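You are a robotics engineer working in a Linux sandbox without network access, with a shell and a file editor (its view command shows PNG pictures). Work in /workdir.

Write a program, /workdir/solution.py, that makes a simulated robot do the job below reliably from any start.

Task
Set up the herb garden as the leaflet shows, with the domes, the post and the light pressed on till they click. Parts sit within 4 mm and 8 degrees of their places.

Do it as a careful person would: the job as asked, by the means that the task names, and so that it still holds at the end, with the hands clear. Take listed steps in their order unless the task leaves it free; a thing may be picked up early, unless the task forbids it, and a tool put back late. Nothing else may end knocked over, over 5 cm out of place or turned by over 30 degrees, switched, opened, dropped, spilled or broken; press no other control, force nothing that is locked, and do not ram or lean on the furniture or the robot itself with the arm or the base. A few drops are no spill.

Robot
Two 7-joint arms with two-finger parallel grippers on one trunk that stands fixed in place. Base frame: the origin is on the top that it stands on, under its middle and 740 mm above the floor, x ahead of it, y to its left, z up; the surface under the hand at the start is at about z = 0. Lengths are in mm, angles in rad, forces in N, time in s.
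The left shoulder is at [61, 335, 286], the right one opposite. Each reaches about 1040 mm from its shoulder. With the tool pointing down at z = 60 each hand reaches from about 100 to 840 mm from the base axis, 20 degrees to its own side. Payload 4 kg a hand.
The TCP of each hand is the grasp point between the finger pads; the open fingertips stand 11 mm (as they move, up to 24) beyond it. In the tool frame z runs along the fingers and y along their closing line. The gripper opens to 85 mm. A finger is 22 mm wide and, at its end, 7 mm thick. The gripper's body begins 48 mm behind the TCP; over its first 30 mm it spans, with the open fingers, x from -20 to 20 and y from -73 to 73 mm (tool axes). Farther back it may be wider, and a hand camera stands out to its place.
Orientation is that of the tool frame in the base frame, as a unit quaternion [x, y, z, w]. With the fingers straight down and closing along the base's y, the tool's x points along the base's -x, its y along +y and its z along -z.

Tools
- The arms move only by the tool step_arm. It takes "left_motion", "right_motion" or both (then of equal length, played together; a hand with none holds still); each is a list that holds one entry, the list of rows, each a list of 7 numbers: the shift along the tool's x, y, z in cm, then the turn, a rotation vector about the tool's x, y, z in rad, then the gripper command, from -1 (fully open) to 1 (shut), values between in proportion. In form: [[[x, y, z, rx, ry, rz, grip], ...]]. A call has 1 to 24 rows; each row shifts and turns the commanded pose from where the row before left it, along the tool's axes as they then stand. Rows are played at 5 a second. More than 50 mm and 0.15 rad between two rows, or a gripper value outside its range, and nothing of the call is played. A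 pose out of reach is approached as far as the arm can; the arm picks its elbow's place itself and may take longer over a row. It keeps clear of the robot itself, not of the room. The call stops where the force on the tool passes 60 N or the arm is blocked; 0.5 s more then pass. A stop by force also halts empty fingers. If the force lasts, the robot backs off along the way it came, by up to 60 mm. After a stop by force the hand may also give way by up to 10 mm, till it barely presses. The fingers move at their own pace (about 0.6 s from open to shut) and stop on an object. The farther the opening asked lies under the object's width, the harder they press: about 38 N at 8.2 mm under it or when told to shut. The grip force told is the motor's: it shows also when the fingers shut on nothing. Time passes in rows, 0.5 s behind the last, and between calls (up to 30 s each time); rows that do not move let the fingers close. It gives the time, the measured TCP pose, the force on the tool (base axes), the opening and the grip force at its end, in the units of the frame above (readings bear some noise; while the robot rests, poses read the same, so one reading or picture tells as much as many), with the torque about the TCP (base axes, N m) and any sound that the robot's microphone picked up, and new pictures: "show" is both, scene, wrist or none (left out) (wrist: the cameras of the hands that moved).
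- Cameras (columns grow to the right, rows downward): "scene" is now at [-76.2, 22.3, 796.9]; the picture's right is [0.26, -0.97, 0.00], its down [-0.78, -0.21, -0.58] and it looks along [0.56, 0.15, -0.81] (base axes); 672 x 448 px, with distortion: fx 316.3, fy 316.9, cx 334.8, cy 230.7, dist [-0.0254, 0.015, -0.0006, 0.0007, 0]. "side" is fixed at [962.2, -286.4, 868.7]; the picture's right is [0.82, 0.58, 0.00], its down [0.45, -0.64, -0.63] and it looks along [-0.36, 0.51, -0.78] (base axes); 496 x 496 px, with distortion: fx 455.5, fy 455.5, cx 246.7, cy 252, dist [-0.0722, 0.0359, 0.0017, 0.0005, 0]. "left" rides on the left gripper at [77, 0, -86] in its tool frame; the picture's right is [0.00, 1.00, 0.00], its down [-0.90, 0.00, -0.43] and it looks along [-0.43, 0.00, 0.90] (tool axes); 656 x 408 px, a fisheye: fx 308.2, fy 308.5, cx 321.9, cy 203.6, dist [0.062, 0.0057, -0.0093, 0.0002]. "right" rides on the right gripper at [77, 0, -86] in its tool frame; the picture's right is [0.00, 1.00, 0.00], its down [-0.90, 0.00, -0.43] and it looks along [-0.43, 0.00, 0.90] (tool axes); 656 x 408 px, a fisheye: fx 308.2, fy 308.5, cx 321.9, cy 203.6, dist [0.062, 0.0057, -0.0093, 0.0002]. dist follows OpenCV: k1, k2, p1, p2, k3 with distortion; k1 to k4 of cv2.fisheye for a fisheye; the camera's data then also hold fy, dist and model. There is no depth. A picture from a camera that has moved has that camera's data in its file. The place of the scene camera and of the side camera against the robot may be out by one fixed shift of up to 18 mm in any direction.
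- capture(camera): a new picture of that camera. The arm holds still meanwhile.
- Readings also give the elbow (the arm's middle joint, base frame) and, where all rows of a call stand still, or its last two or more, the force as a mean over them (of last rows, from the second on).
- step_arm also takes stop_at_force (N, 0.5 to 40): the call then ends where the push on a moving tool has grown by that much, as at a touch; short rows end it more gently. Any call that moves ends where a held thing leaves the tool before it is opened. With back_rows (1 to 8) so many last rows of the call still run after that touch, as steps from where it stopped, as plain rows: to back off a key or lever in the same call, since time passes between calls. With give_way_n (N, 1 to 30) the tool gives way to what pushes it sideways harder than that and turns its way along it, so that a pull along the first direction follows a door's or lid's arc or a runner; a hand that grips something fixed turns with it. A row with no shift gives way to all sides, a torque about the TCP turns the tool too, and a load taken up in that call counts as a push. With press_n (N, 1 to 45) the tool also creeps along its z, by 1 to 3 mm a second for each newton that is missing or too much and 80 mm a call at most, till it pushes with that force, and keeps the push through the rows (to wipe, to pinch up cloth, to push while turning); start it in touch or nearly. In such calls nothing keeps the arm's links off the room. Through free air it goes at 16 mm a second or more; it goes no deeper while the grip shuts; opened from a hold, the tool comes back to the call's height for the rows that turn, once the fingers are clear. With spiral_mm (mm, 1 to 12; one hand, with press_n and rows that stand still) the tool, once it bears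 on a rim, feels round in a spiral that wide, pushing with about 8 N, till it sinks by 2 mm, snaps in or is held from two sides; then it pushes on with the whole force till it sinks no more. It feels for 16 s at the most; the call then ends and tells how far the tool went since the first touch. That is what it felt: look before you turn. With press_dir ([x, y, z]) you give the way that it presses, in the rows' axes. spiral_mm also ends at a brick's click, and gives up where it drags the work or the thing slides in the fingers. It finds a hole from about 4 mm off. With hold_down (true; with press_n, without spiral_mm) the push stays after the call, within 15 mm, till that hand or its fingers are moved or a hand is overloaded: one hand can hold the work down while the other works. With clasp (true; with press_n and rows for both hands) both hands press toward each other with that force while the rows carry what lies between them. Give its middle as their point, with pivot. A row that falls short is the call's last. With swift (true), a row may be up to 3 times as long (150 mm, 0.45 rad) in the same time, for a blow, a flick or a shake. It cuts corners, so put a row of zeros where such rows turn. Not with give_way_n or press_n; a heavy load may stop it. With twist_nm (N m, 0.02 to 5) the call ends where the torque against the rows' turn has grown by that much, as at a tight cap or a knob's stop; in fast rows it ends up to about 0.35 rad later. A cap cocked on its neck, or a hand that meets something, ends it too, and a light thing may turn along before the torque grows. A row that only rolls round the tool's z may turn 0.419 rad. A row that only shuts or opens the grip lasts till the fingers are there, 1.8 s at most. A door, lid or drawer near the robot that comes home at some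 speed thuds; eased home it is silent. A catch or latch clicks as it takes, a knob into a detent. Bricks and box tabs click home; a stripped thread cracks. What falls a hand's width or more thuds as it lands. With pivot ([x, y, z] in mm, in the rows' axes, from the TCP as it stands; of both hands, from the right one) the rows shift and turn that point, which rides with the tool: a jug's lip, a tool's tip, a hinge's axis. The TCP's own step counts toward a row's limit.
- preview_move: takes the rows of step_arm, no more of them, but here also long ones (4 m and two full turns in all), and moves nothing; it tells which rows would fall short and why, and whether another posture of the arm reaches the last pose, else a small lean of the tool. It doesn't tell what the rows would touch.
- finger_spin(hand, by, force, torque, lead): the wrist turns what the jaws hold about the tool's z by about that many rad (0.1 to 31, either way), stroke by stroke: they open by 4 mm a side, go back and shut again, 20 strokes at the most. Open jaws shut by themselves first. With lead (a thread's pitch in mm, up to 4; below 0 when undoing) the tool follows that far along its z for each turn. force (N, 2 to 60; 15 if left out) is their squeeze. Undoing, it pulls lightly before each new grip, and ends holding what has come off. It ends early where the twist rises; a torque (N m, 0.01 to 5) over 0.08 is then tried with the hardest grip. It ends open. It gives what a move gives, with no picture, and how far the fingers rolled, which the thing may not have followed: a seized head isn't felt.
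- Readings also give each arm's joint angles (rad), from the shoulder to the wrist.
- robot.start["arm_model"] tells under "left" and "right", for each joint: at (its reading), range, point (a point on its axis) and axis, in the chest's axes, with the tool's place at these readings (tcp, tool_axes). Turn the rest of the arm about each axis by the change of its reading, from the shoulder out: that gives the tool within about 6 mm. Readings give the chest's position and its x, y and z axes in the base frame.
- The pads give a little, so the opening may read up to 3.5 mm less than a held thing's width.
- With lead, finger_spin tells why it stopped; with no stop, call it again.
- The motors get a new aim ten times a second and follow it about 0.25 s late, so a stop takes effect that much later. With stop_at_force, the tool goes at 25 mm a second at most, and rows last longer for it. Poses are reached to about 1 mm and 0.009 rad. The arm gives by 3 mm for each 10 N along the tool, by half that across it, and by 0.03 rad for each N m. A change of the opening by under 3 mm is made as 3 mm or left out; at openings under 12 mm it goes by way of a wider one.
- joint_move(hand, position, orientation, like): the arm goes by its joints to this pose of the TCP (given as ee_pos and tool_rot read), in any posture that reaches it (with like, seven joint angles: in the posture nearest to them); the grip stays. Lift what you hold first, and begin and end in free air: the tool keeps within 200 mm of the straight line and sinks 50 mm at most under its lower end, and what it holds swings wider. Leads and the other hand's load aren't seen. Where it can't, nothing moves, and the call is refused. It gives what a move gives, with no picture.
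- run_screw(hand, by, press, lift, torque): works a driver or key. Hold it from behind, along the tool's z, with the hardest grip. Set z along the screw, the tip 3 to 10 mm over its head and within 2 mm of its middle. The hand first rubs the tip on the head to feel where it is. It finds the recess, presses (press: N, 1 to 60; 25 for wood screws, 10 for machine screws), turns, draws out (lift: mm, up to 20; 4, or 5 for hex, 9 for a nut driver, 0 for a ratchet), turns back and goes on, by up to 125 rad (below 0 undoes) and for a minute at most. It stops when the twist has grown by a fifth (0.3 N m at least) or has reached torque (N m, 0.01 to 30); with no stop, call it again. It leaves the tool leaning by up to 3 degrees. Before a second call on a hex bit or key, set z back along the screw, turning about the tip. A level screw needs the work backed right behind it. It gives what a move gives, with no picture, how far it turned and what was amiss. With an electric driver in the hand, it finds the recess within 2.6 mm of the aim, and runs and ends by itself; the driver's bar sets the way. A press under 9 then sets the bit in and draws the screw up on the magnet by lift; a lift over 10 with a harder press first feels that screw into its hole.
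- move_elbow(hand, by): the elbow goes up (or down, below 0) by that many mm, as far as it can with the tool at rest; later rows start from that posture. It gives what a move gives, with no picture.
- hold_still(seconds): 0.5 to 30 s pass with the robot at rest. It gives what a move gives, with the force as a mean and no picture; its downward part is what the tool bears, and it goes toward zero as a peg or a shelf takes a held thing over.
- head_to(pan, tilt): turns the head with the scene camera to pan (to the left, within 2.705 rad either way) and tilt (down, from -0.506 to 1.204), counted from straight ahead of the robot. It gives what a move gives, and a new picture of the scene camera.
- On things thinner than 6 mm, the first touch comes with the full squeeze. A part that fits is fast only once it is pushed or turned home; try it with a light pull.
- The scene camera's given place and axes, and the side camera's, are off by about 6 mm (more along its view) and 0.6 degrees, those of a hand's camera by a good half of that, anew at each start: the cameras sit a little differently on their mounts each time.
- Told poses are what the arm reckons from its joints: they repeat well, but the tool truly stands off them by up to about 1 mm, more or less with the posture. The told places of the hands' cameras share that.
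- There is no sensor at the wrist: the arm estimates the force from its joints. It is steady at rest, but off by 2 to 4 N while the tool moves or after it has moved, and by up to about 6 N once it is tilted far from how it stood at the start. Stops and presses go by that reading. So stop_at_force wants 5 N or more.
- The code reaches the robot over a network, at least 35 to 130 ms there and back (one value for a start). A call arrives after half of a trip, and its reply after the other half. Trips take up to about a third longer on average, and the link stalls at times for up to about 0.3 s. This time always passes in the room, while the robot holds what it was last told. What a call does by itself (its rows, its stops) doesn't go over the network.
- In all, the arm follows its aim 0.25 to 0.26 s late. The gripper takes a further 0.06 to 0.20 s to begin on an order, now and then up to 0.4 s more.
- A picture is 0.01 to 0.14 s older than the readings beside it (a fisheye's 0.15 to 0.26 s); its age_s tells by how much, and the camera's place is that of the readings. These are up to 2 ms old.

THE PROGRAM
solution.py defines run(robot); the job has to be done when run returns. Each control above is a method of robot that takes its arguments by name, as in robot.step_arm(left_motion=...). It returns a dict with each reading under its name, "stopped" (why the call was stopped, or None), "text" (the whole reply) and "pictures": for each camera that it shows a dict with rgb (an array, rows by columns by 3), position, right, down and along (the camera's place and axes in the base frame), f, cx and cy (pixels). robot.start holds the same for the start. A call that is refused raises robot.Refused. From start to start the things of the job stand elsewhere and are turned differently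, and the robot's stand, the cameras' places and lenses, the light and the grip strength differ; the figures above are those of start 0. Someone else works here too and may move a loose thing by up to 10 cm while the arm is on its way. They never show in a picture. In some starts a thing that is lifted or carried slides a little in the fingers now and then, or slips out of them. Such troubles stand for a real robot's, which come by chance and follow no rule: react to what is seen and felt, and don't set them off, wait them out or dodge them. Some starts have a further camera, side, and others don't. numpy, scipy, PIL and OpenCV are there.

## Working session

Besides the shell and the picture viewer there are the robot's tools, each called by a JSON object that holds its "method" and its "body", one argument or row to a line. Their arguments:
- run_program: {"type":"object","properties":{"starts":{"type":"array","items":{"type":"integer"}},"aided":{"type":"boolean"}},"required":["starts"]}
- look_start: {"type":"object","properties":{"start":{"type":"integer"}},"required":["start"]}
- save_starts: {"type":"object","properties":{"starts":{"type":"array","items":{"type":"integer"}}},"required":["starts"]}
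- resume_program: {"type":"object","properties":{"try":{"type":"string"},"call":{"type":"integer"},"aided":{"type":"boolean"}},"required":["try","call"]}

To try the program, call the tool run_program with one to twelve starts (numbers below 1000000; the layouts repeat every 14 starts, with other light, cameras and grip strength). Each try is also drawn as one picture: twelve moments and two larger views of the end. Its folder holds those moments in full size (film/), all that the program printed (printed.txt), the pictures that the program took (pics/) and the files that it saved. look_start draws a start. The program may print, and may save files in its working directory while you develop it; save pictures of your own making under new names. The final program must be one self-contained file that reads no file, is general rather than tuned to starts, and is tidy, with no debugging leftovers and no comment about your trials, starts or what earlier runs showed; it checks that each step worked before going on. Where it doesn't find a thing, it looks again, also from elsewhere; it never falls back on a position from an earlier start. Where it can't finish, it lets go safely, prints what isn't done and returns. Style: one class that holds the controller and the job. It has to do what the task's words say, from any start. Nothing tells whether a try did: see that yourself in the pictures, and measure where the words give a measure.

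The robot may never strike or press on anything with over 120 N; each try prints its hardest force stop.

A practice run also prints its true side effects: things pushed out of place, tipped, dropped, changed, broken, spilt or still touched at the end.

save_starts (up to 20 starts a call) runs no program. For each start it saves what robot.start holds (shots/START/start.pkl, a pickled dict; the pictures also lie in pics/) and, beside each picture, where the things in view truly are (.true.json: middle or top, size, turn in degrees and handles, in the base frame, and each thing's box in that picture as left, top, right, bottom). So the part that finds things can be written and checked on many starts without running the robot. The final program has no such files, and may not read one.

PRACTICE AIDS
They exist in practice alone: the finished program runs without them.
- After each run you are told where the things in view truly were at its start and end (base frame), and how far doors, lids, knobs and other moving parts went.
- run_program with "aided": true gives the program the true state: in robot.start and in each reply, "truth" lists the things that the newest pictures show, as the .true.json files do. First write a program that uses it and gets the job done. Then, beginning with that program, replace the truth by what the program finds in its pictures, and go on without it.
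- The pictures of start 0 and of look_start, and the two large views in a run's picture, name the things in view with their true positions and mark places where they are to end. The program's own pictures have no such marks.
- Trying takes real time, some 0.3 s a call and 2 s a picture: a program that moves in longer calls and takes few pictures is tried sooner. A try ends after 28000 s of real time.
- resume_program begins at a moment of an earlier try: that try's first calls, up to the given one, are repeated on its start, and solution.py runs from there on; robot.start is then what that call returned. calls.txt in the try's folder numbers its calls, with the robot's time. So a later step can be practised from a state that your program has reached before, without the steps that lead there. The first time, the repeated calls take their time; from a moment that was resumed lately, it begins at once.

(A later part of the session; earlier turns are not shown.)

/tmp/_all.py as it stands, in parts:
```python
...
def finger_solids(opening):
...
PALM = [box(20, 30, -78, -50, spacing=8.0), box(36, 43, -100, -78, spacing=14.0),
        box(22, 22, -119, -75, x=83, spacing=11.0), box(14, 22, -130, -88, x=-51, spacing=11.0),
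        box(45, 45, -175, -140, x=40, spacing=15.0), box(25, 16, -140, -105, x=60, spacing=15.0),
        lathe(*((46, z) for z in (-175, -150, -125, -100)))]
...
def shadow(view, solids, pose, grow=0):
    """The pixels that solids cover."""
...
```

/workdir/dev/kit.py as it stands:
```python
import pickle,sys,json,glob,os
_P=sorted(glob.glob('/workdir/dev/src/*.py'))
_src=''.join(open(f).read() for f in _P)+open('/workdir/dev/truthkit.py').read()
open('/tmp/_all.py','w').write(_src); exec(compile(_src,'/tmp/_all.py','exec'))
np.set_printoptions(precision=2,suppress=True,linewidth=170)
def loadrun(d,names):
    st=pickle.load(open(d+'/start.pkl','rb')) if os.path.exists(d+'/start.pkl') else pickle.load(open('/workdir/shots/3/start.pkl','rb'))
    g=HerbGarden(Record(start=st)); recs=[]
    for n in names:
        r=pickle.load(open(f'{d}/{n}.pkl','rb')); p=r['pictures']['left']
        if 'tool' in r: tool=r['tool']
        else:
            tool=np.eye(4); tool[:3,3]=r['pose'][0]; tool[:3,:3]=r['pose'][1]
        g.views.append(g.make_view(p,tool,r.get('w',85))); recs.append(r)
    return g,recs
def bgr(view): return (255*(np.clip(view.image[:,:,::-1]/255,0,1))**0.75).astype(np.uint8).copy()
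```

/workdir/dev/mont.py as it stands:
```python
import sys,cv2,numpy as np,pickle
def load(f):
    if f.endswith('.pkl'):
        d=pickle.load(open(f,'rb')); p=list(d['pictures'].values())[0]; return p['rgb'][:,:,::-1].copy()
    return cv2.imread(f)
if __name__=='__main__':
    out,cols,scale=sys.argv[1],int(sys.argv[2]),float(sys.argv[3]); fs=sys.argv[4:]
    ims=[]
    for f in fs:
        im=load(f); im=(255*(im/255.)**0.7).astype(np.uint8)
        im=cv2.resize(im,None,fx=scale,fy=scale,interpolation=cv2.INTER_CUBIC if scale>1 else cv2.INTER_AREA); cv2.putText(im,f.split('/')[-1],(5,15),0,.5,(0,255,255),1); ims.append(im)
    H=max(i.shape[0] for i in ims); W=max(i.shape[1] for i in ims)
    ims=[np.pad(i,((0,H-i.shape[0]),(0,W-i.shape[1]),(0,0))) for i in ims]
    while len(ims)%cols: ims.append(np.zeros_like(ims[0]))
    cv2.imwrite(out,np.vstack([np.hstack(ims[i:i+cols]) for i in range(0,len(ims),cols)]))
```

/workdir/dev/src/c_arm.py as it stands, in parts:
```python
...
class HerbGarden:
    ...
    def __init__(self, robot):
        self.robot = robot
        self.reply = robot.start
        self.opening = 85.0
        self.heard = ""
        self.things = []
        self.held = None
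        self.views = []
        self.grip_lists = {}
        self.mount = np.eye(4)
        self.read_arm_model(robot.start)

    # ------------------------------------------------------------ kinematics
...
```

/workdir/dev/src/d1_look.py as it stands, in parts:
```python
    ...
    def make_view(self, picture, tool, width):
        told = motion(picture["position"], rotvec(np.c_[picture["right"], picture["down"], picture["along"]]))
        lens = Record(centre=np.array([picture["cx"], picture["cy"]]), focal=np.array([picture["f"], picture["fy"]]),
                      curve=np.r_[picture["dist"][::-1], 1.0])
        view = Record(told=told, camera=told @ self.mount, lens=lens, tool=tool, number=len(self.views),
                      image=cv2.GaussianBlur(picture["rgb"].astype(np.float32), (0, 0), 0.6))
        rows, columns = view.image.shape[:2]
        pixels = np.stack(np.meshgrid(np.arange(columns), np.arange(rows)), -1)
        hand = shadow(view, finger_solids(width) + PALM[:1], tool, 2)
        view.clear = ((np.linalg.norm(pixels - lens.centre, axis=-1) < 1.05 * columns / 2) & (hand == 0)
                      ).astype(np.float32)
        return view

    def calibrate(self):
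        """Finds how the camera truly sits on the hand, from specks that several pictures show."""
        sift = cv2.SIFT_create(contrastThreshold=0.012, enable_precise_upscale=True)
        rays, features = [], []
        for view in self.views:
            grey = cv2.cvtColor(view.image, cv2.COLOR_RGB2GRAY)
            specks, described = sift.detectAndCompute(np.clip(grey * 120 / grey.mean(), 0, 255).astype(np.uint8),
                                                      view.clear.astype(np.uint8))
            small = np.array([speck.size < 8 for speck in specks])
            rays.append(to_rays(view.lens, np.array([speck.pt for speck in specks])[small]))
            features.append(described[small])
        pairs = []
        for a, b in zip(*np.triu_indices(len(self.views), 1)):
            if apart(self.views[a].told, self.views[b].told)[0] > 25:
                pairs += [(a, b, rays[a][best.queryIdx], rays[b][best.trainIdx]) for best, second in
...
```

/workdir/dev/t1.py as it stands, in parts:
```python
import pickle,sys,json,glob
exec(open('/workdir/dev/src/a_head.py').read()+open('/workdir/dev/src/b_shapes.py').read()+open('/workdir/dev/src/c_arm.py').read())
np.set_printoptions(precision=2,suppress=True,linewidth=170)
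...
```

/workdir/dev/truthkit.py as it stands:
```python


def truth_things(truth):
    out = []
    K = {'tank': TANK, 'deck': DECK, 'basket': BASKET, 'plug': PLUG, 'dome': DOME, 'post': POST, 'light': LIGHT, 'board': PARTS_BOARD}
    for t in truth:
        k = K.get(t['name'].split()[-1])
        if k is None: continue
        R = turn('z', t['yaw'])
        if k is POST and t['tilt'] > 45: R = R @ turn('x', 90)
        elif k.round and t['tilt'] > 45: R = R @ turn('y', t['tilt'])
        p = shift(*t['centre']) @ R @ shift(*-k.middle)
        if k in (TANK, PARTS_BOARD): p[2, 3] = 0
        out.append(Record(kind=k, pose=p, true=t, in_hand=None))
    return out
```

{"method": "run_program", "body": {
  "starts": [28,29,30,31,32,33,34,35,39,40,41],
  "aided": true
}}

```text
start 28: the program ran to its end; ended at 76 s after 31 calls; force stops 0; side effects: none; picture: runs/015_start28/film.png
truly, at the start (base frame, mm): herb garden tank middle [552.0, 225.0, 39.0], turned -87.0 degrees; grow deck middle [743.0, 197.0, 22.0], turned -91.0 degrees; grow basket middle [229.0, 276.0, 36.0], turned 82.0 degrees; peat plug middle [422.0, 279.0, 12.0], turned 127.0 degrees; grow basket middle [357.0, 200.0, 36.0], turned 180.0 degrees; peat plug middle [394.0, 364.0, 28.0], turned 73.0 degrees; grow basket middle [373.0, 127.0, 36.0], turned 44.0 degrees; peat plug middle [284.0, 111.0, 38.0], turned 180.0 degrees; grow dome middle [285.0, 346.0, 25.0], turned 97.0 degrees; grow dome middle [217.0, 201.0, 25.0], turned 180.0 degrees; grow dome middle [216.0, 111.0, 25.0], turned 180.0 degrees; lamp post middle [159.0, 201.0, 24.0], turned 0.0 degrees; grow light middle [958.0, 198.0, 21.0], turned 4.0 degrees; herb garden leaflet middle [594.0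, -105.0, 133.0], turned 172.0 degrees; herb garden parts board middle [263.0, 201.0, 12.0], turned 180.0 degrees
truly, at the end (base frame, mm): herb garden tank middle [552.0, 225.0, 39.0], turned -87.0 degrees; grow deck middle [743.0, 197.0, 22.0], turned -91.0 degrees; grow basket middle [229.0, 276.0, 36.0], turned 82.0 degrees; peat plug middle [422.0, 279.0, 12.0], turned 127.0 degrees; grow basket middle [357.0, 200.0, 36.0], turned 180.0 degrees; peat plug middle [394.0, 364.0, 28.0], turned 73.0 degrees; grow basket middle [373.0, 127.0, 36.0], turned 44.0 degrees; peat plug middle [284.0, 111.0, 38.0], turned 180.0 degrees; grow dome middle [285.0, 346.0, 25.0], turned 97.0 degrees; grow dome middle [217.0, 201.0, 25.0], turned 180.0 degrees; grow dome middle [216.0, 111.0, 25.0], turned 180.0 degrees; lamp post middle [159.0, 201.0, 24.0], turned 0.0 degrees; grow light middle [958.0, 198.0, 21.0], turned 4.0 degrees; herb garden parts board middle [263.0, 201.0, 12.0], turned 180.0 degrees; herb garden leaflet middle [594.0, -105.0, 133.0], turned 172.0 degrees

start 29: the program ran to its end; ended at 76 s after 31 calls; force stops 0; side effects: none; picture: runs/015_start29/film.png
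truly, at the start (base frame, mm): herb garden tank middle [561.0, 208.0, 39.0], turned 103.0 degrees; grow deck middle [806.0, 264.0, 22.0], turned -95.0 degrees; grow basket middle [394.0, 325.0, 36.0], turned -95.0 degrees; peat plug middle [292.0, 293.0, 38.0], turned 104.0 degrees; grow basket middle [406.0, 214.0, 36.0], turned -74.0 degrees; peat plug middle [323.0, 202.0, 38.0], turned 179.0 degrees; grow basket middle [393.0, 110.0, 36.0], turned 179.0 degrees; peat plug middle [321.0, 112.0, 38.0], turned 179.0 degrees; grow dome middle [303.0, 362.0, 22.0], turned 119.0 degrees; grow dome middle [255.0, 204.0, 25.0], turned 179.0 degrees; grow dome middle [253.0, 114.0, 25.0], turned 179.0 degrees; lamp post middle [197.0, 205.0, 24.0], turned -1.0 degrees; grow light middle [968.0, 175.0, 21.0], turned 82.0 degrees; herb garden leaflet middle [512.0, -104.0, 133.0], turned -173.0 degrees
truly, at the end (base frame, mm): herb garden tank middle [561.0, 208.0, 39.0], turned 103.0 degrees; grow deck middle [806.0, 264.0, 22.0], turned -95.0 degrees; grow basket middle [394.0, 325.0, 36.0], turned -95.0 degrees; peat plug middle [292.0, 293.0, 38.0], turned 104.0 degrees; grow basket middle [406.0, 214.0, 36.0], turned -74.0 degrees; peat plug middle [323.0, 202.0, 38.0], turned 179.0 degrees; grow basket middle [393.0, 110.0, 36.0], turned 179.0 degrees; peat plug middle [321.0, 112.0, 38.0], turned 179.0 degrees; grow dome middle [303.0, 362.0, 22.0], turned 119.0 degrees; grow dome middle [255.0, 204.0, 25.0], turned 179.0 degrees; grow dome middle [253.0, 114.0, 25.0], turned 179.0 degrees; lamp post middle [197.0, 205.0, 24.0], turned -1.0 degrees; grow light middle [968.0, 175.0, 21.0], turned 82.0 degrees; herb garden parts board middle [301.0, 203.0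, 12.0], turned 179.0 degrees; herb garden leaflet middle [512.0, -104.0, 133.0], turned -173.0 degrees

start 30: the program ran to its end; ended at 75 s after 32 calls; force stops 0; side effects: none; picture: runs/015_start30/film.png
truly, at the start (base frame, mm): herb garden tank middle [596.0, 244.0, 39.0], turned 61.0 degrees; grow deck middle [824.0, 213.0, 22.0], turned -92.0 degrees; grow basket middle [190.0, 348.0, 36.0], turned 127.0 degrees; peat plug middle [297.0, 292.0, 38.0], turned -180.0 degrees; grow basket middle [240.0, 127.0, 36.0], turned -43.0 degrees; peat plug middle [297.0, 202.0, 38.0], turned -180.0 degrees; grow basket middle [348.0, 121.0, 36.0], turned 89.0 degrees; peat plug middle [236.0, 268.0, 38.0], turned -84.0 degrees; grow dome middle [271.0, 348.0, 25.0], turned -176.0 degrees; grow dome middle [229.0, 202.0, 25.0], turned -180.0 degrees; grow dome middle [421.0, 118.0, 21.0], turned -92.0 degrees; lamp post middle [171.0, 202.0, 24.0], turned 0.0 degrees; grow light middle [997.0, 172.0, 21.0], turned 100.0 degrees; herb garden leaflet middle [541.0, -102.0, 133.0], turned 169.0 degrees; herb garden parts board middle [275.0, 202.0, 12.0], turned -180.0 degrees
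truly, at the end (base frame, mm): herb garden tank middle [596.0, 244.0, 39.0], turned 61.0 degrees; grow deck middle [824.0, 213.0, 22.0], turned -92.0 degrees; grow basket middle [190.0, 348.0, 36.0], turned 127.0 degrees; peat plug middle [297.0, 292.0, 38.0], turned -180.0 degrees; grow basket middle [240.0, 127.0, 36.0], turned -43.0 degrees; peat plug middle [297.0, 202.0, 38.0], turned -180.0 degrees; grow basket middle [348.0, 121.0, 36.0], turned 89.0 degrees; peat plug middle [236.0, 268.0, 38.0], turned -84.0 degrees; grow dome middle [271.0, 348.0, 25.0], turned -176.0 degrees; grow dome middle [229.0, 202.0, 25.0], turned -180.0 degrees; grow dome middle [421.0, 118.0, 21.0], turned -92.0 degrees; lamp post middle [171.0, 202.0, 24.0], turned 0.0 degrees; grow light middle [997.0, 172.0, 21.0], turned 100.0 degrees; herb garden parts board middle [275.0, 202.0, 12.0], turned -180.0 degrees; herb garden leaflet middle [541.0, -102.0, 133.0], turned 169.0 degrees

start 31: the program ran to its end; ended at 76 s after 33 calls; force stops 0; side effects: none; picture: runs/015_start31/film.png
truly, at the start (base frame, mm): herb garden tank middle [574.0, 232.0, 39.0], turned 1.0 degrees; grow deck middle [809.0, 170.0, 22.0], turned -90.0 degrees; grow basket middle [378.0, 325.0, 36.0], turned 13.0 degrees; peat plug middle [224.0, 363.0, 28.0], turned -168.0 degrees; grow basket middle [369.0, 202.0, 36.0], turned -180.0 degrees; peat plug middle [317.0, 334.0, 38.0], turned 8.0 degrees; grow basket middle [441.0, 99.0, 19.0], turned 79.0 degrees; peat plug middle [164.0, 60.0, 38.0], turned 170.0 degrees; grow dome middle [229.0, 292.0, 25.0], turned 180.0 degrees; grow dome middle [229.0, 202.0, 25.0], turned -180.0 degrees; grow dome middle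 [229.0, 112.0, 25.0], turned -180.0 degrees; lamp post middle [171.0, 202.0, 24.0], turned 0.0 degrees; grow light middle [1029.0, 161.0, 20.0], turned 7.0 degrees; herb garden leaflet middle [583.0, -106.0, 133.0], turned 177.0 degrees; herb garden parts board middle [275.0, 202.0, 12.0], turned -180.0 degrees
truly, at the end (base frame, mm): herb garden tank middle [574.0, 232.0, 39.0], turned 1.0 degrees; grow deck middle [809.0, 170.0, 22.0], turned -90.0 degrees; grow basket middle [378.0, 325.0, 36.0], turned 13.0 degrees; peat plug middle [224.0, 363.0, 28.0], turned -168.0 degrees; grow basket middle [369.0, 202.0, 36.0], turned -180.0 degrees; peat plug middle [317.0, 334.0, 38.0], turned 8.0 degrees; grow basket middle [441.0, 99.0, 19.0], turned 79.0 degrees; peat plug middle [164.0, 60.0, 38.0], turned 170.0 degrees; grow dome middle [229.0, 292.0, 25.0], turned 180.0 degrees; grow dome middle [229.0, 202.0, 25.0], turned -180.0 degrees; grow dome middle [229.0, 112.0, 25.0], turned -180.0 degrees; lamp post middle [171.0, 202.0, 24.0], turned 0.0 degrees; grow light middle [1029.0, 161.0, 20.0], turned 7.0 degrees; herb garden parts board middle [275.0, 202.0, 12.0], turned -180.0 degrees; herb garden leaflet middle [583.0, -106.0, 133.0], turned 177.0 degrees

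start 32: the program ran to its end; ended at 77 s after 32 calls; force stops 0; side effects: none; picture: runs/015_start32/film.png
truly, at the start (base frame, mm): herb garden tank middle [577.0, 220.0, 39.0], turned 77.0 degrees; grow deck middle [830.0, 183.0, 22.0], turned -93.0 degrees; grow basket middle [235.0, 127.0, 36.0], turned 26.0 degrees; peat plug middle [312.0, 283.0, 38.0], turned 175.0 degrees; grow basket middle [459.0, 189.0, 20.0], turned -75.0 degrees; peat plug middle [201.0, 345.0, 38.0], turned -169.0 degrees; grow basket middle [402.0, 104.0, 36.0], turned 171.0 degrees; peat plug middle [295.0, 104.0, 38.0], turned 175.0 degrees; grow dome middle [402.0, 348.0, 21.0], turned -63.0 degrees; grow dome middle [244.0, 214.0, 25.0], turned 33.0 degrees; grow dome middle [189.0, 46.0, 23.0], turned -32.0 degrees; lamp post middle [178.0, 205.0, 24.0], turned -5.0 degrees; grow light middle [983.0, 167.0, 21.0], turned -92.0 degrees; herb garden leaflet middle [522.0, -92.0, 133.0], turned 178.0 degrees; herb garden parts board middle [281.0, 195.0, 12.0], turned 175.0 degrees
truly, at the end (base frame, mm): herb garden tank middle [577.0, 220.0, 39.0], turned 77.0 degrees; grow deck middle [830.0, 183.0, 22.0], turned -93.0 degrees; grow basket middle [235.0, 127.0, 36.0], turned 26.0 degrees; peat plug middle [312.0, 283.0, 38.0], turned 175.0 degrees; grow basket middle [459.0, 189.0, 20.0], turned -75.0 degrees; peat plug middle [201.0, 345.0, 38.0], turned -169.0 degrees; grow basket middle [402.0, 104.0, 36.0], turned 171.0 degrees; peat plug middle [295.0, 104.0, 38.0], turned 175.0 degrees; grow dome middle [402.0, 348.0, 21.0], turned -63.0 degrees; grow dome middle [244.0, 214.0, 25.0], turned 33.0 degrees; grow dome middle [189.0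, 46.0, 23.0], turned -32.0 degrees; lamp post middle [178.0, 205.0, 24.0], turned -5.0 degrees; grow light middle [983.0, 167.0, 21.0], turned -92.0 degrees; herb garden parts board middle [281.0, 195.0, 12.0], turned 175.0 degrees; herb garden leaflet middle [522.0, -92.0, 133.0], turned 178.0 degrees

start 33: the program ran to its end; ended at 76 s after 32 calls; force stops 0; side effects: none; picture: runs/015_start33/film.png
truly, at the start (base frame, mm): herb garden tank middle [553.0, 207.0, 39.0], turned -88.0 degrees; grow deck middle [733.0, 196.0, 22.0], turned -94.0 degrees; grow basket middle [342.0, 330.0, 36.0], turned -81.0 degrees; peat plug middle [279.0, 284.0, 38.0], turned -177.0 degrees; grow basket middle [355.0, 197.0, 36.0], turned -177.0 degrees; peat plug middle [215.0, 337.0, 38.0], turned 103.0 degrees; grow basket middle [360.0, 107.0, 36.0], turned -177.0 degrees; peat plug middle [288.0, 104.0, 38.0], turned -177.0 degrees; grow dome middle [211.0, 280.0, 25.0], turned -177.0 degrees; grow dome middle [238.0, 204.0, 25.0], turned 158.0 degrees; grow dome middle [192.0, 47.0, 25.0], turned 4.0 degrees; lamp post middle [158.0, 188.0, 24.0], turned 3.0 degrees; grow light middle [885.0, 185.0, 21.0], turned -94.0 degrees; herb garden leaflet middle [598.0, -101.0, 133.0], turned 174.0 degrees; herb garden parts board middle [262.0, 193.0, 12.0], turned -177.0 degrees
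truly, at the end (base frame, mm): herb garden tank middle [553.0, 207.0, 39.0], turned -88.0 degrees; grow deck middle [733.0, 196.0, 22.0], turned -94.0 degrees; grow basket middle [342.0, 330.0, 36.0], turned -81.0 degrees; peat plug middle [279.0, 284.0, 38.0], turned -177.0 degrees; grow basket middle [355.0, 197.0, 36.0], turned -177.0 degrees; peat plug middle [215.0, 337.0, 38.0], turned 103.0 degrees; grow basket middle [360.0, 107.0, 36.0], turned -177.0 degrees; peat plug middle [288.0, 104.0, 38.0], turned -177.0 degrees; grow dome middle [211.0, 280.0, 25.0], turned -177.0 degrees; grow dome middle [238.0, 204.0, 25.0], turned 158.0 degrees; grow dome middle [192.0, 47.0, 25.0], turned 4.0 degrees; lamp post middle [158.0, 188.0, 24.0], turned 3.0 degrees; grow light middle [885.0, 185.0, 21.0], turned -94.0 degrees; herb garden parts board middle [262.0, 193.0, 12.0], turned -177.0 degrees; herb garden leaflet middle [598.0, -101.0, 133.0], turned 174.0 degrees

start 34: the program ran to its end; ended at 77 s after 32 calls; force stops 0; side effects: none; picture: runs/015_start34/film.png
truly, at the start (base frame, mm): herb garden tank middle [586.0, 164.0, 39.0], turned -80.0 degrees; grow deck middle [791.0, 199.0, 22.0], turned 76.0 degrees; grow basket middle [453.0, 327.0, 19.0], turned 38.0 degrees; peat plug middle [212.0, 332.0, 38.0], turned -5.0 degrees; grow basket middle [364.0, 207.0, 36.0], turned 178.0 degrees; peat plug middle [218.0, 281.0, 38.0], turned 135.0 degrees; grow basket middle [456.0, 119.0, 20.0], turned -126.0 degrees; peat plug middle [343.0, 142.0, 38.0], turned -16.0 degrees; grow dome middle [275.0, 368.0, 22.0], turned -148.0 degrees; grow dome middle [225.0, 212.0, 25.0], turned 178.0 degrees; grow dome middle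 [222.0, 122.0, 25.0], turned 178.0 degrees; lamp post middle [167.0, 213.0, 24.0], turned -2.0 degrees; grow light middle [990.0, 143.0, 21.0], turned -74.0 degrees; herb garden leaflet middle [574.0, -103.0, 133.0], turned 179.0 degrees; herb garden parts board middle [270.0, 210.0, 12.0], turned 178.0 degrees
truly, at the end (base frame, mm): herb garden tank middle [586.0, 164.0, 39.0], turned -80.0 degrees; grow deck middle [791.0, 199.0, 22.0], turned 76.0 degrees; grow basket middle [453.0, 327.0, 19.0], turned 38.0 degrees; peat plug middle [212.0, 332.0, 38.0], turned -5.0 degrees; grow basket middle [364.0, 207.0, 36.0], turned 178.0 degrees; peat plug middle [218.0, 281.0, 38.0], turned 135.0 degrees; grow basket middle [456.0, 119.0, 20.0], turned -126.0 degrees; peat plug middle [343.0, 142.0, 38.0], turned -16.0 degrees; grow dome middle [275.0, 368.0, 22.0], turned -148.0 degrees; grow dome middle [225.0, 212.0, 25.0], turned 178.0 degrees; grow dome middle [222.0, 122.0, 25.0], turned 178.0 degrees; lamp post middle [167.0, 213.0, 24.0], turned -2.0 degrees; grow light middle [990.0, 143.0, 21.0], turned -74.0 degrees; herb garden parts board middle [270.0, 210.0, 12.0], turned 178.0 degrees; herb garden leaflet middle [574.0, -103.0, 133.0], turned 179.0 degrees

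start 35: the program ran to its end; ended at 75 s after 31 calls; force stops 0; side effects: none; picture: runs/015_start35/film.png
truly, at the start (base frame, mm): herb garden tank middle [591.0, 217.0, 39.0], turned 99.0 degrees; grow deck middle [812.0, 189.0, 22.0], turned -78.0 degrees; grow basket middle [384.0, 300.0, 36.0], turned 100.0 degrees; peat plug middle [231.0, 289.0, 38.0], turned -8.0 degrees; grow basket middle [394.0, 222.0, 36.0], turned 141.0 degrees; peat plug middle [305.0, 197.0, 38.0], turned 175.0 degrees; grow basket middle [371.0, 145.0, 36.0], turned 170.0 degrees; peat plug middle [317.0, 362.0, 28.0], turned -108.0 degrees; grow dome middle [194.0, 365.0, 23.0], turned 137.0 degrees; grow dome middle [235.0, 176.0, 25.0], turned -77.0 degrees; grow dome middle [145.0, 58.0, 20.0], turned 104.0 degrees; lamp post middle [180.0, 208.0, 24.0], turned -5.0 degrees; grow light middle [1012.0, 204.0, 23.0], turned 132.0 degrees; herb garden leaflet middle [517.0, -101.0, 133.0], turned 178.0 degrees; herb garden parts board middle [283.0, 199.0, 12.0], turned 175.0 degrees
truly, at the end (base frame, mm): herb garden tank middle [591.0, 217.0, 39.0], turned 99.0 degrees; grow deck middle [812.0, 189.0, 22.0], turned -78.0 degrees; grow basket middle [384.0, 300.0, 36.0], turned 100.0 degrees; peat plug middle [231.0, 289.0, 38.0], turned -8.0 degrees; grow basket middle [394.0, 222.0, 36.0], turned 141.0 degrees; peat plug middle [305.0, 197.0, 38.0], turned 175.0 degrees; grow basket middle [371.0, 145.0, 36.0], turned 170.0 degrees; peat plug middle [317.0, 362.0, 28.0], turned -108.0 degrees; grow dome middle [194.0, 365.0, 23.0], turned 137.0 degrees; grow dome middle [235.0, 176.0, 25.0], turned -77.0 degrees; grow dome middle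 [145.0, 58.0, 20.0], turned 104.0 degrees; lamp post middle [180.0, 208.0, 24.0], turned -5.0 degrees; grow light middle [1012.0, 204.0, 23.0], turned 132.0 degrees; herb garden parts board middle [283.0, 199.0, 12.0], turned 175.0 degrees; herb garden leaflet middle [517.0, -101.0, 133.0], turned 178.0 degrees

start 39: the program ran to its end; ended at 77 s after 31 calls; force stops 0; side effects: none; picture: runs/015_start39/film.png
truly, at the start (base frame, mm): herb garden tank middle [607.0, 170.0, 39.0], turned 87.0 degrees; grow deck middle [800.0, 183.0, 22.0], turned 86.0 degrees; grow basket middle [300.0, 376.0, 19.0], turned 139.0 degrees; peat plug middle [158.0, 323.0, 38.0], turned 15.0 degrees; grow basket middle [396.0, 220.0, 36.0], turned -14.0 degrees; peat plug middle [221.0, 174.0, 38.0], turned 26.0 degrees; grow basket middle [393.0, 139.0, 36.0], turned 78.0 degrees; peat plug middle [302.0, 103.0, 38.0], turned -179.0 degrees; grow dome middle [229.0, 281.0, 25.0], turned -179.0 degrees; grow dome middle [401.0, 348.0, 20.0], turned 24.0 degrees; grow dome middle [234.0, 101.0, 25.0], turned -179.0 degrees; lamp post middle [174.0, 190.0, 24.0], turned 1.0 degrees; grow light middle [1018.0, 181.0, 19.0], turned -28.0 degrees; herb garden leaflet middle [619.0, -96.0, 133.0], turned -176.0 degrees; herb garden parts board middle [278.0, 193.0, 12.0], turned -179.0 degrees
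truly, at the end (base frame, mm): herb garden tank middle [607.0, 170.0, 39.0], turned 87.0 degrees; grow deck middle [800.0, 183.0, 22.0], turned 86.0 degrees; grow basket middle [300.0, 376.0, 19.0], turned 139.0 degrees; peat plug middle [158.0, 323.0, 38.0], turned 15.0 degrees; grow basket middle [396.0, 220.0, 36.0], turned -14.0 degrees; peat plug middle [221.0, 174.0, 38.0], turned 26.0 degrees; grow basket middle [393.0, 139.0, 36.0], turned 78.0 degrees; peat plug middle [302.0, 103.0, 38.0], turned -179.0 degrees; grow dome middle [229.0, 281.0, 25.0], turned -179.0 degrees; grow dome middle [401.0, 348.0, 20.0], turned 24.0 degrees; grow dome middle [234.0, 101.0, 25.0], turned -179.0 degrees; lamp post middle [174.0, 190.0, 24.0], turned 1.0 degrees; grow light middle [1018.0, 181.0, 19.0], turned -28.0 degrees; herb garden parts board middle [278.0, 193.0, 12.0], turned -179.0 degrees; herb garden leaflet middle [619.0, -96.0, 133.0], turned -176.0 degrees

start 40: the program ran to its end; ended at 76 s after 31 calls; force stops 0; side effects: none; picture: runs/015_start40/film.png
truly, at the start (base frame, mm): herb garden tank middle [575.0, 172.0, 39.0], turned 180.0 degrees; grow deck middle [807.0, 215.0, 22.0], turned -95.0 degrees; grow basket middle [360.0, 273.0, 36.0], turned 72.0 degrees; peat plug middle [435.0, 376.0, 12.0], turned 139.0 degrees; grow basket middle [369.0, 202.0, 36.0], turned -180.0 degrees; peat plug middle [297.0, 202.0, 38.0], turned -180.0 degrees; grow basket middle [393.0, 109.0, 36.0], turned -14.0 degrees; peat plug middle [297.0, 112.0, 38.0], turned -180.0 degrees; grow dome middle [248.0, 349.0, 25.0], turned 89.0 degrees; grow dome middle [160.0, 43.0, 21.0], turned -162.0 degrees; grow dome middle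 [229.0, 112.0, 25.0], turned -180.0 degrees; lamp post middle [171.0, 202.0, 24.0], turned 0.0 degrees; grow light middle [1024.0, 210.0, 21.0], turned -168.0 degrees; herb garden leaflet middle [599.0, -94.0, 133.0], turned -178.0 degrees; herb garden parts board middle [275.0, 202.0, 12.0], turned -180.0 degrees
truly, at the end (base frame, mm): herb garden tank middle [575.0, 172.0, 39.0], turned 180.0 degrees; grow deck middle [807.0, 215.0, 22.0], turned -95.0 degrees; grow basket middle [360.0, 273.0, 36.0], turned 72.0 degrees; peat plug middle [435.0, 376.0, 12.0], turned 139.0 degrees; grow basket middle [369.0, 202.0, 36.0], turned -180.0 degrees; peat plug middle [297.0, 202.0, 38.0], turned -180.0 degrees; grow basket middle [393.0, 109.0, 36.0], turned -14.0 degrees; peat plug middle [297.0, 112.0, 38.0], turned -180.0 degrees; grow dome middle [248.0, 349.0, 25.0], turned 89.0 degrees; grow dome middle [160.0, 43.0, 21.0], turned -162.0 degrees; grow dome middle [229.0, 112.0, 25.0], turned -180.0 degrees; lamp post middle [171.0, 202.0, 24.0], turned 0.0 degrees; grow light middle [1024.0, 210.0, 21.0], turned -168.0 degrees; herb garden parts board middle [275.0, 202.0, 12.0], turned -180.0 degrees; herb garden leaflet middle [599.0, -94.0, 133.0], turned -178.0 degrees

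start 41: the program ran to its end; ended at 77 s after 32 calls; force stops 0; side effects: none; picture: runs/015_start41/film.png
truly, at the start (base frame, mm): herb garden tank middle [583.0, 170.0, 39.0], turned 75.0 degrees; grow deck middle [856.0, 199.0, 22.0], turned -89.0 degrees; grow basket middle [368.0, 282.0, 36.0], turned 36.0 degrees; peat plug middle [272.0, 320.0, 38.0], turned -168.0 degrees; grow basket middle [352.0, 193.0, 36.0], turned -179.0 degrees; peat plug middle [238.0, 241.0, 38.0], turned 69.0 degrees; grow basket middle [354.0, 103.0, 36.0], turned -179.0 degrees; peat plug middle [282.0, 102.0, 38.0], turned -179.0 degrees; grow dome middle [220.0, 158.0, 25.0], turned -50.0 degrees; grow dome middle [154.0, 355.0, 21.0], turned 160.0 degrees; grow dome middle [192.0, 34.0, 23.0], turned 13.0 degrees; lamp post middle [154.0, 190.0, 24.0], turned 1.0 degrees; grow light middle [1008.0, 201.0, 21.0], turned -89.0 degrees; herb garden leaflet middle [601.0, -101.0, 133.0], turned -179.0 degrees; herb garden parts board middle [258.0, 191.0, 12.0], turned -179.0 degrees
truly, at the end (base frame, mm): herb garden tank middle [583.0, 170.0, 39.0], turned 75.0 degrees; grow deck middle [856.0, 199.0, 22.0], turned -89.0 degrees; grow basket middle [368.0, 282.0, 36.0], turned 36.0 degrees; peat plug middle [272.0, 320.0, 38.0], turned -168.0 degrees; grow basket middle [352.0, 193.0, 36.0], turned -179.0 degrees; peat plug middle [238.0, 241.0, 38.0], turned 69.0 degrees; grow basket middle [354.0, 103.0, 36.0], turned -179.0 degrees; peat plug middle [282.0, 102.0, 38.0], turned -179.0 degrees; grow dome middle [220.0, 158.0, 25.0], turned -50.0 degrees; grow dome middle [154.0, 355.0, 21.0], turned 160.0 degrees; grow dome middle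 [192.0, 34.0, 23.0], turned 13.0 degrees; lamp post middle [154.0, 190.0, 24.0], turned 1.0 degrees; grow light middle [1008.0, 201.0, 21.0], turned -89.0 degrees; herb garden parts board middle [258.0, 191.0, 12.0], turned -179.0 degrees; herb garden leaflet middle [601.0, -101.0, 133.0], turned -179.0 degrees
```

```bash
cd /workdir && python3 - <<'E'
s=open('dev/src/d1_look.py').read()
s=s.replace("""        view = Record(told=told, camera=told @ self.mount, lens=lens, tool=tool, number=len(self.views),
                      image=cv2.GaussianBlur(picture["rgb"].astype(np.float32), (0, 0), 0.6))
        rows, columns = view.image.shape[:2]
        pixels = np.stack(np.meshgrid(np.arange(columns), np.arange(rows)), -1)
        hand = shadow(view, finger_solids(width) + PALM[:1], tool, 2)
        view.clear = ((np.linalg.norm(pixels - lens.centre, axis=-1) < 1.05 * columns / 2) & (hand == 0)
                      ).astype(np.float32)
        return view
""","""        view = Record(told=told, lens=lens, tool=tool, width=width, number=len(self.views),
                      image=cv2.GaussianBlur(picture["rgb"].astype(np.float32), (0, 0), 0.6))
        self.place_camera(view, 3 if self.calibrated else 12)
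        return view

    def place_camera(self, view, grow):
        \"\"\"Sets a view's camera by the mount, and marks the pixels that neither fingers nor the lens's rim hide.\"\"\"
        view.camera = view.told @ self.mount
        rows, columns = view.image.shape[:2]
        across, down = np.meshgrid(np.arange(columns), np.arange(rows))
        inside = (np.hypot(across - view.lens.centre[0], down - view.lens.centre[1]) < 0.525 * columns) & (
            down < 0.94 * rows)
        view.clear = (inside & (shadow(view, finger_solids(view.width), view.tool, grow) == 0)).astype(np.float32)
""")
s=s.replace("""        for view in self.views:
            view.camera = view.told @ self.mount
        return""","""        self.calibrated = True
        for view in self.views:
            self.place_camera(view, 3)
        return""")
open('dev/src/d1_look.py','w').write(s)
s=open('dev/src/c_arm.py').read().replace("        self.mount = np.eye(4)\n","        self.mount = np.eye(4)\n        self.calibrated = False\n"); open('dev/src/c_arm.py','w').write(s)
E
cat > dev/t4.py <<'E'
exec(open('/workdir/dev/kit.py').read())
for d in sorted(glob.glob('/workdir/runs/015_start*')):
    g,recs=loadrun(d,[f's{i}' for i in range(13)]); e0,sd0,n,m=g.calibrate(); np.save(d+'/mount.npy',g.mount)
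    g,recs=loadrun(d,[f's{i}' for i in range(8)]);  e,sd,n,m=g.calibrate(); print(d[-2:],e0,'diff',e-e0,sd[:3],n)
E
python3 dev/t4.py; python3 dev/mont.py v/a.png 4 0.7 runs/015_start35/s[0-7].pkl
```

```text
28 [ 2.97 -1.74 -2.87 -0.21  0.01  0.04] diff [ 0.33 -0.33  0.68 -0.03 -0.03  0.02] [0.19 0.16 0.35] 619
29 [-0.64 -0.68  3.77  0.01  0.31 -0.07] diff [ 0.35  0.88 -0.73  0.02 -0.02  0.01] [0.13 0.2  0.27] 637
30 [ 3.43  0.42  3.03 -0.4   0.29 -0.04] diff [-0.31 -0.47 -0.59  0.    0.02 -0.  ] [0.19 0.16 0.33] 731
31 [ 1.73 -0.28 -3.36 -0.04 -0.03  0.17] diff [ 0.75  0.55 -0.4   0.01 -0.05  0.02] [0.19 0.15 0.35] 775
32 [ 4.48  1.18 -2.33  0.1   0.5   0.08] diff [ 0.17 -0.3  -0.46 -0.02 -0.02  0.  ] [0.15 0.17 0.31] 672
33 [-1.56 -0.25 -3.46  0.08  0.37 -0.27] diff [ 0.37 -0.05  0.25  0.   -0.04  0.  ] [0.15 0.15 0.31] 889
34 [ 2.39 -2.21  2.85 -0.2   0.11  0.53] diff [-0.11 -0.74 -2.54 -0.06 -0.01 -0.06] [0.26 0.17 0.41] 813
35 [-1.42 -0.87  0.05  0.02  0.13 -0.02] diff [ 0.17  0.34 -0.23  0.   -0.01  0.02] [0.13 0.18 0.26] 880
39 [ 0.2  -2.82 -2.36 -0.38  0.    0.05] diff [ 0.36 -0.7  -0.46 -0.06 -0.03 -0.03] [0.19 0.19 0.34] 760
40 [-5.03  0.69  3.78 -0.07  0.35  0.43] diff [ 1.48 -0.35 -1.34 -0.   -0.01 -0.07] [0.25 0.17 0.37] 782
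41 [-1.68  2.11 -9.89 -0.41  0.21  0.31] diff [ 0.66 -0.27  0.59 -0.01 -0.05 -0.03] [0.15 0.16 0.31] 836
```

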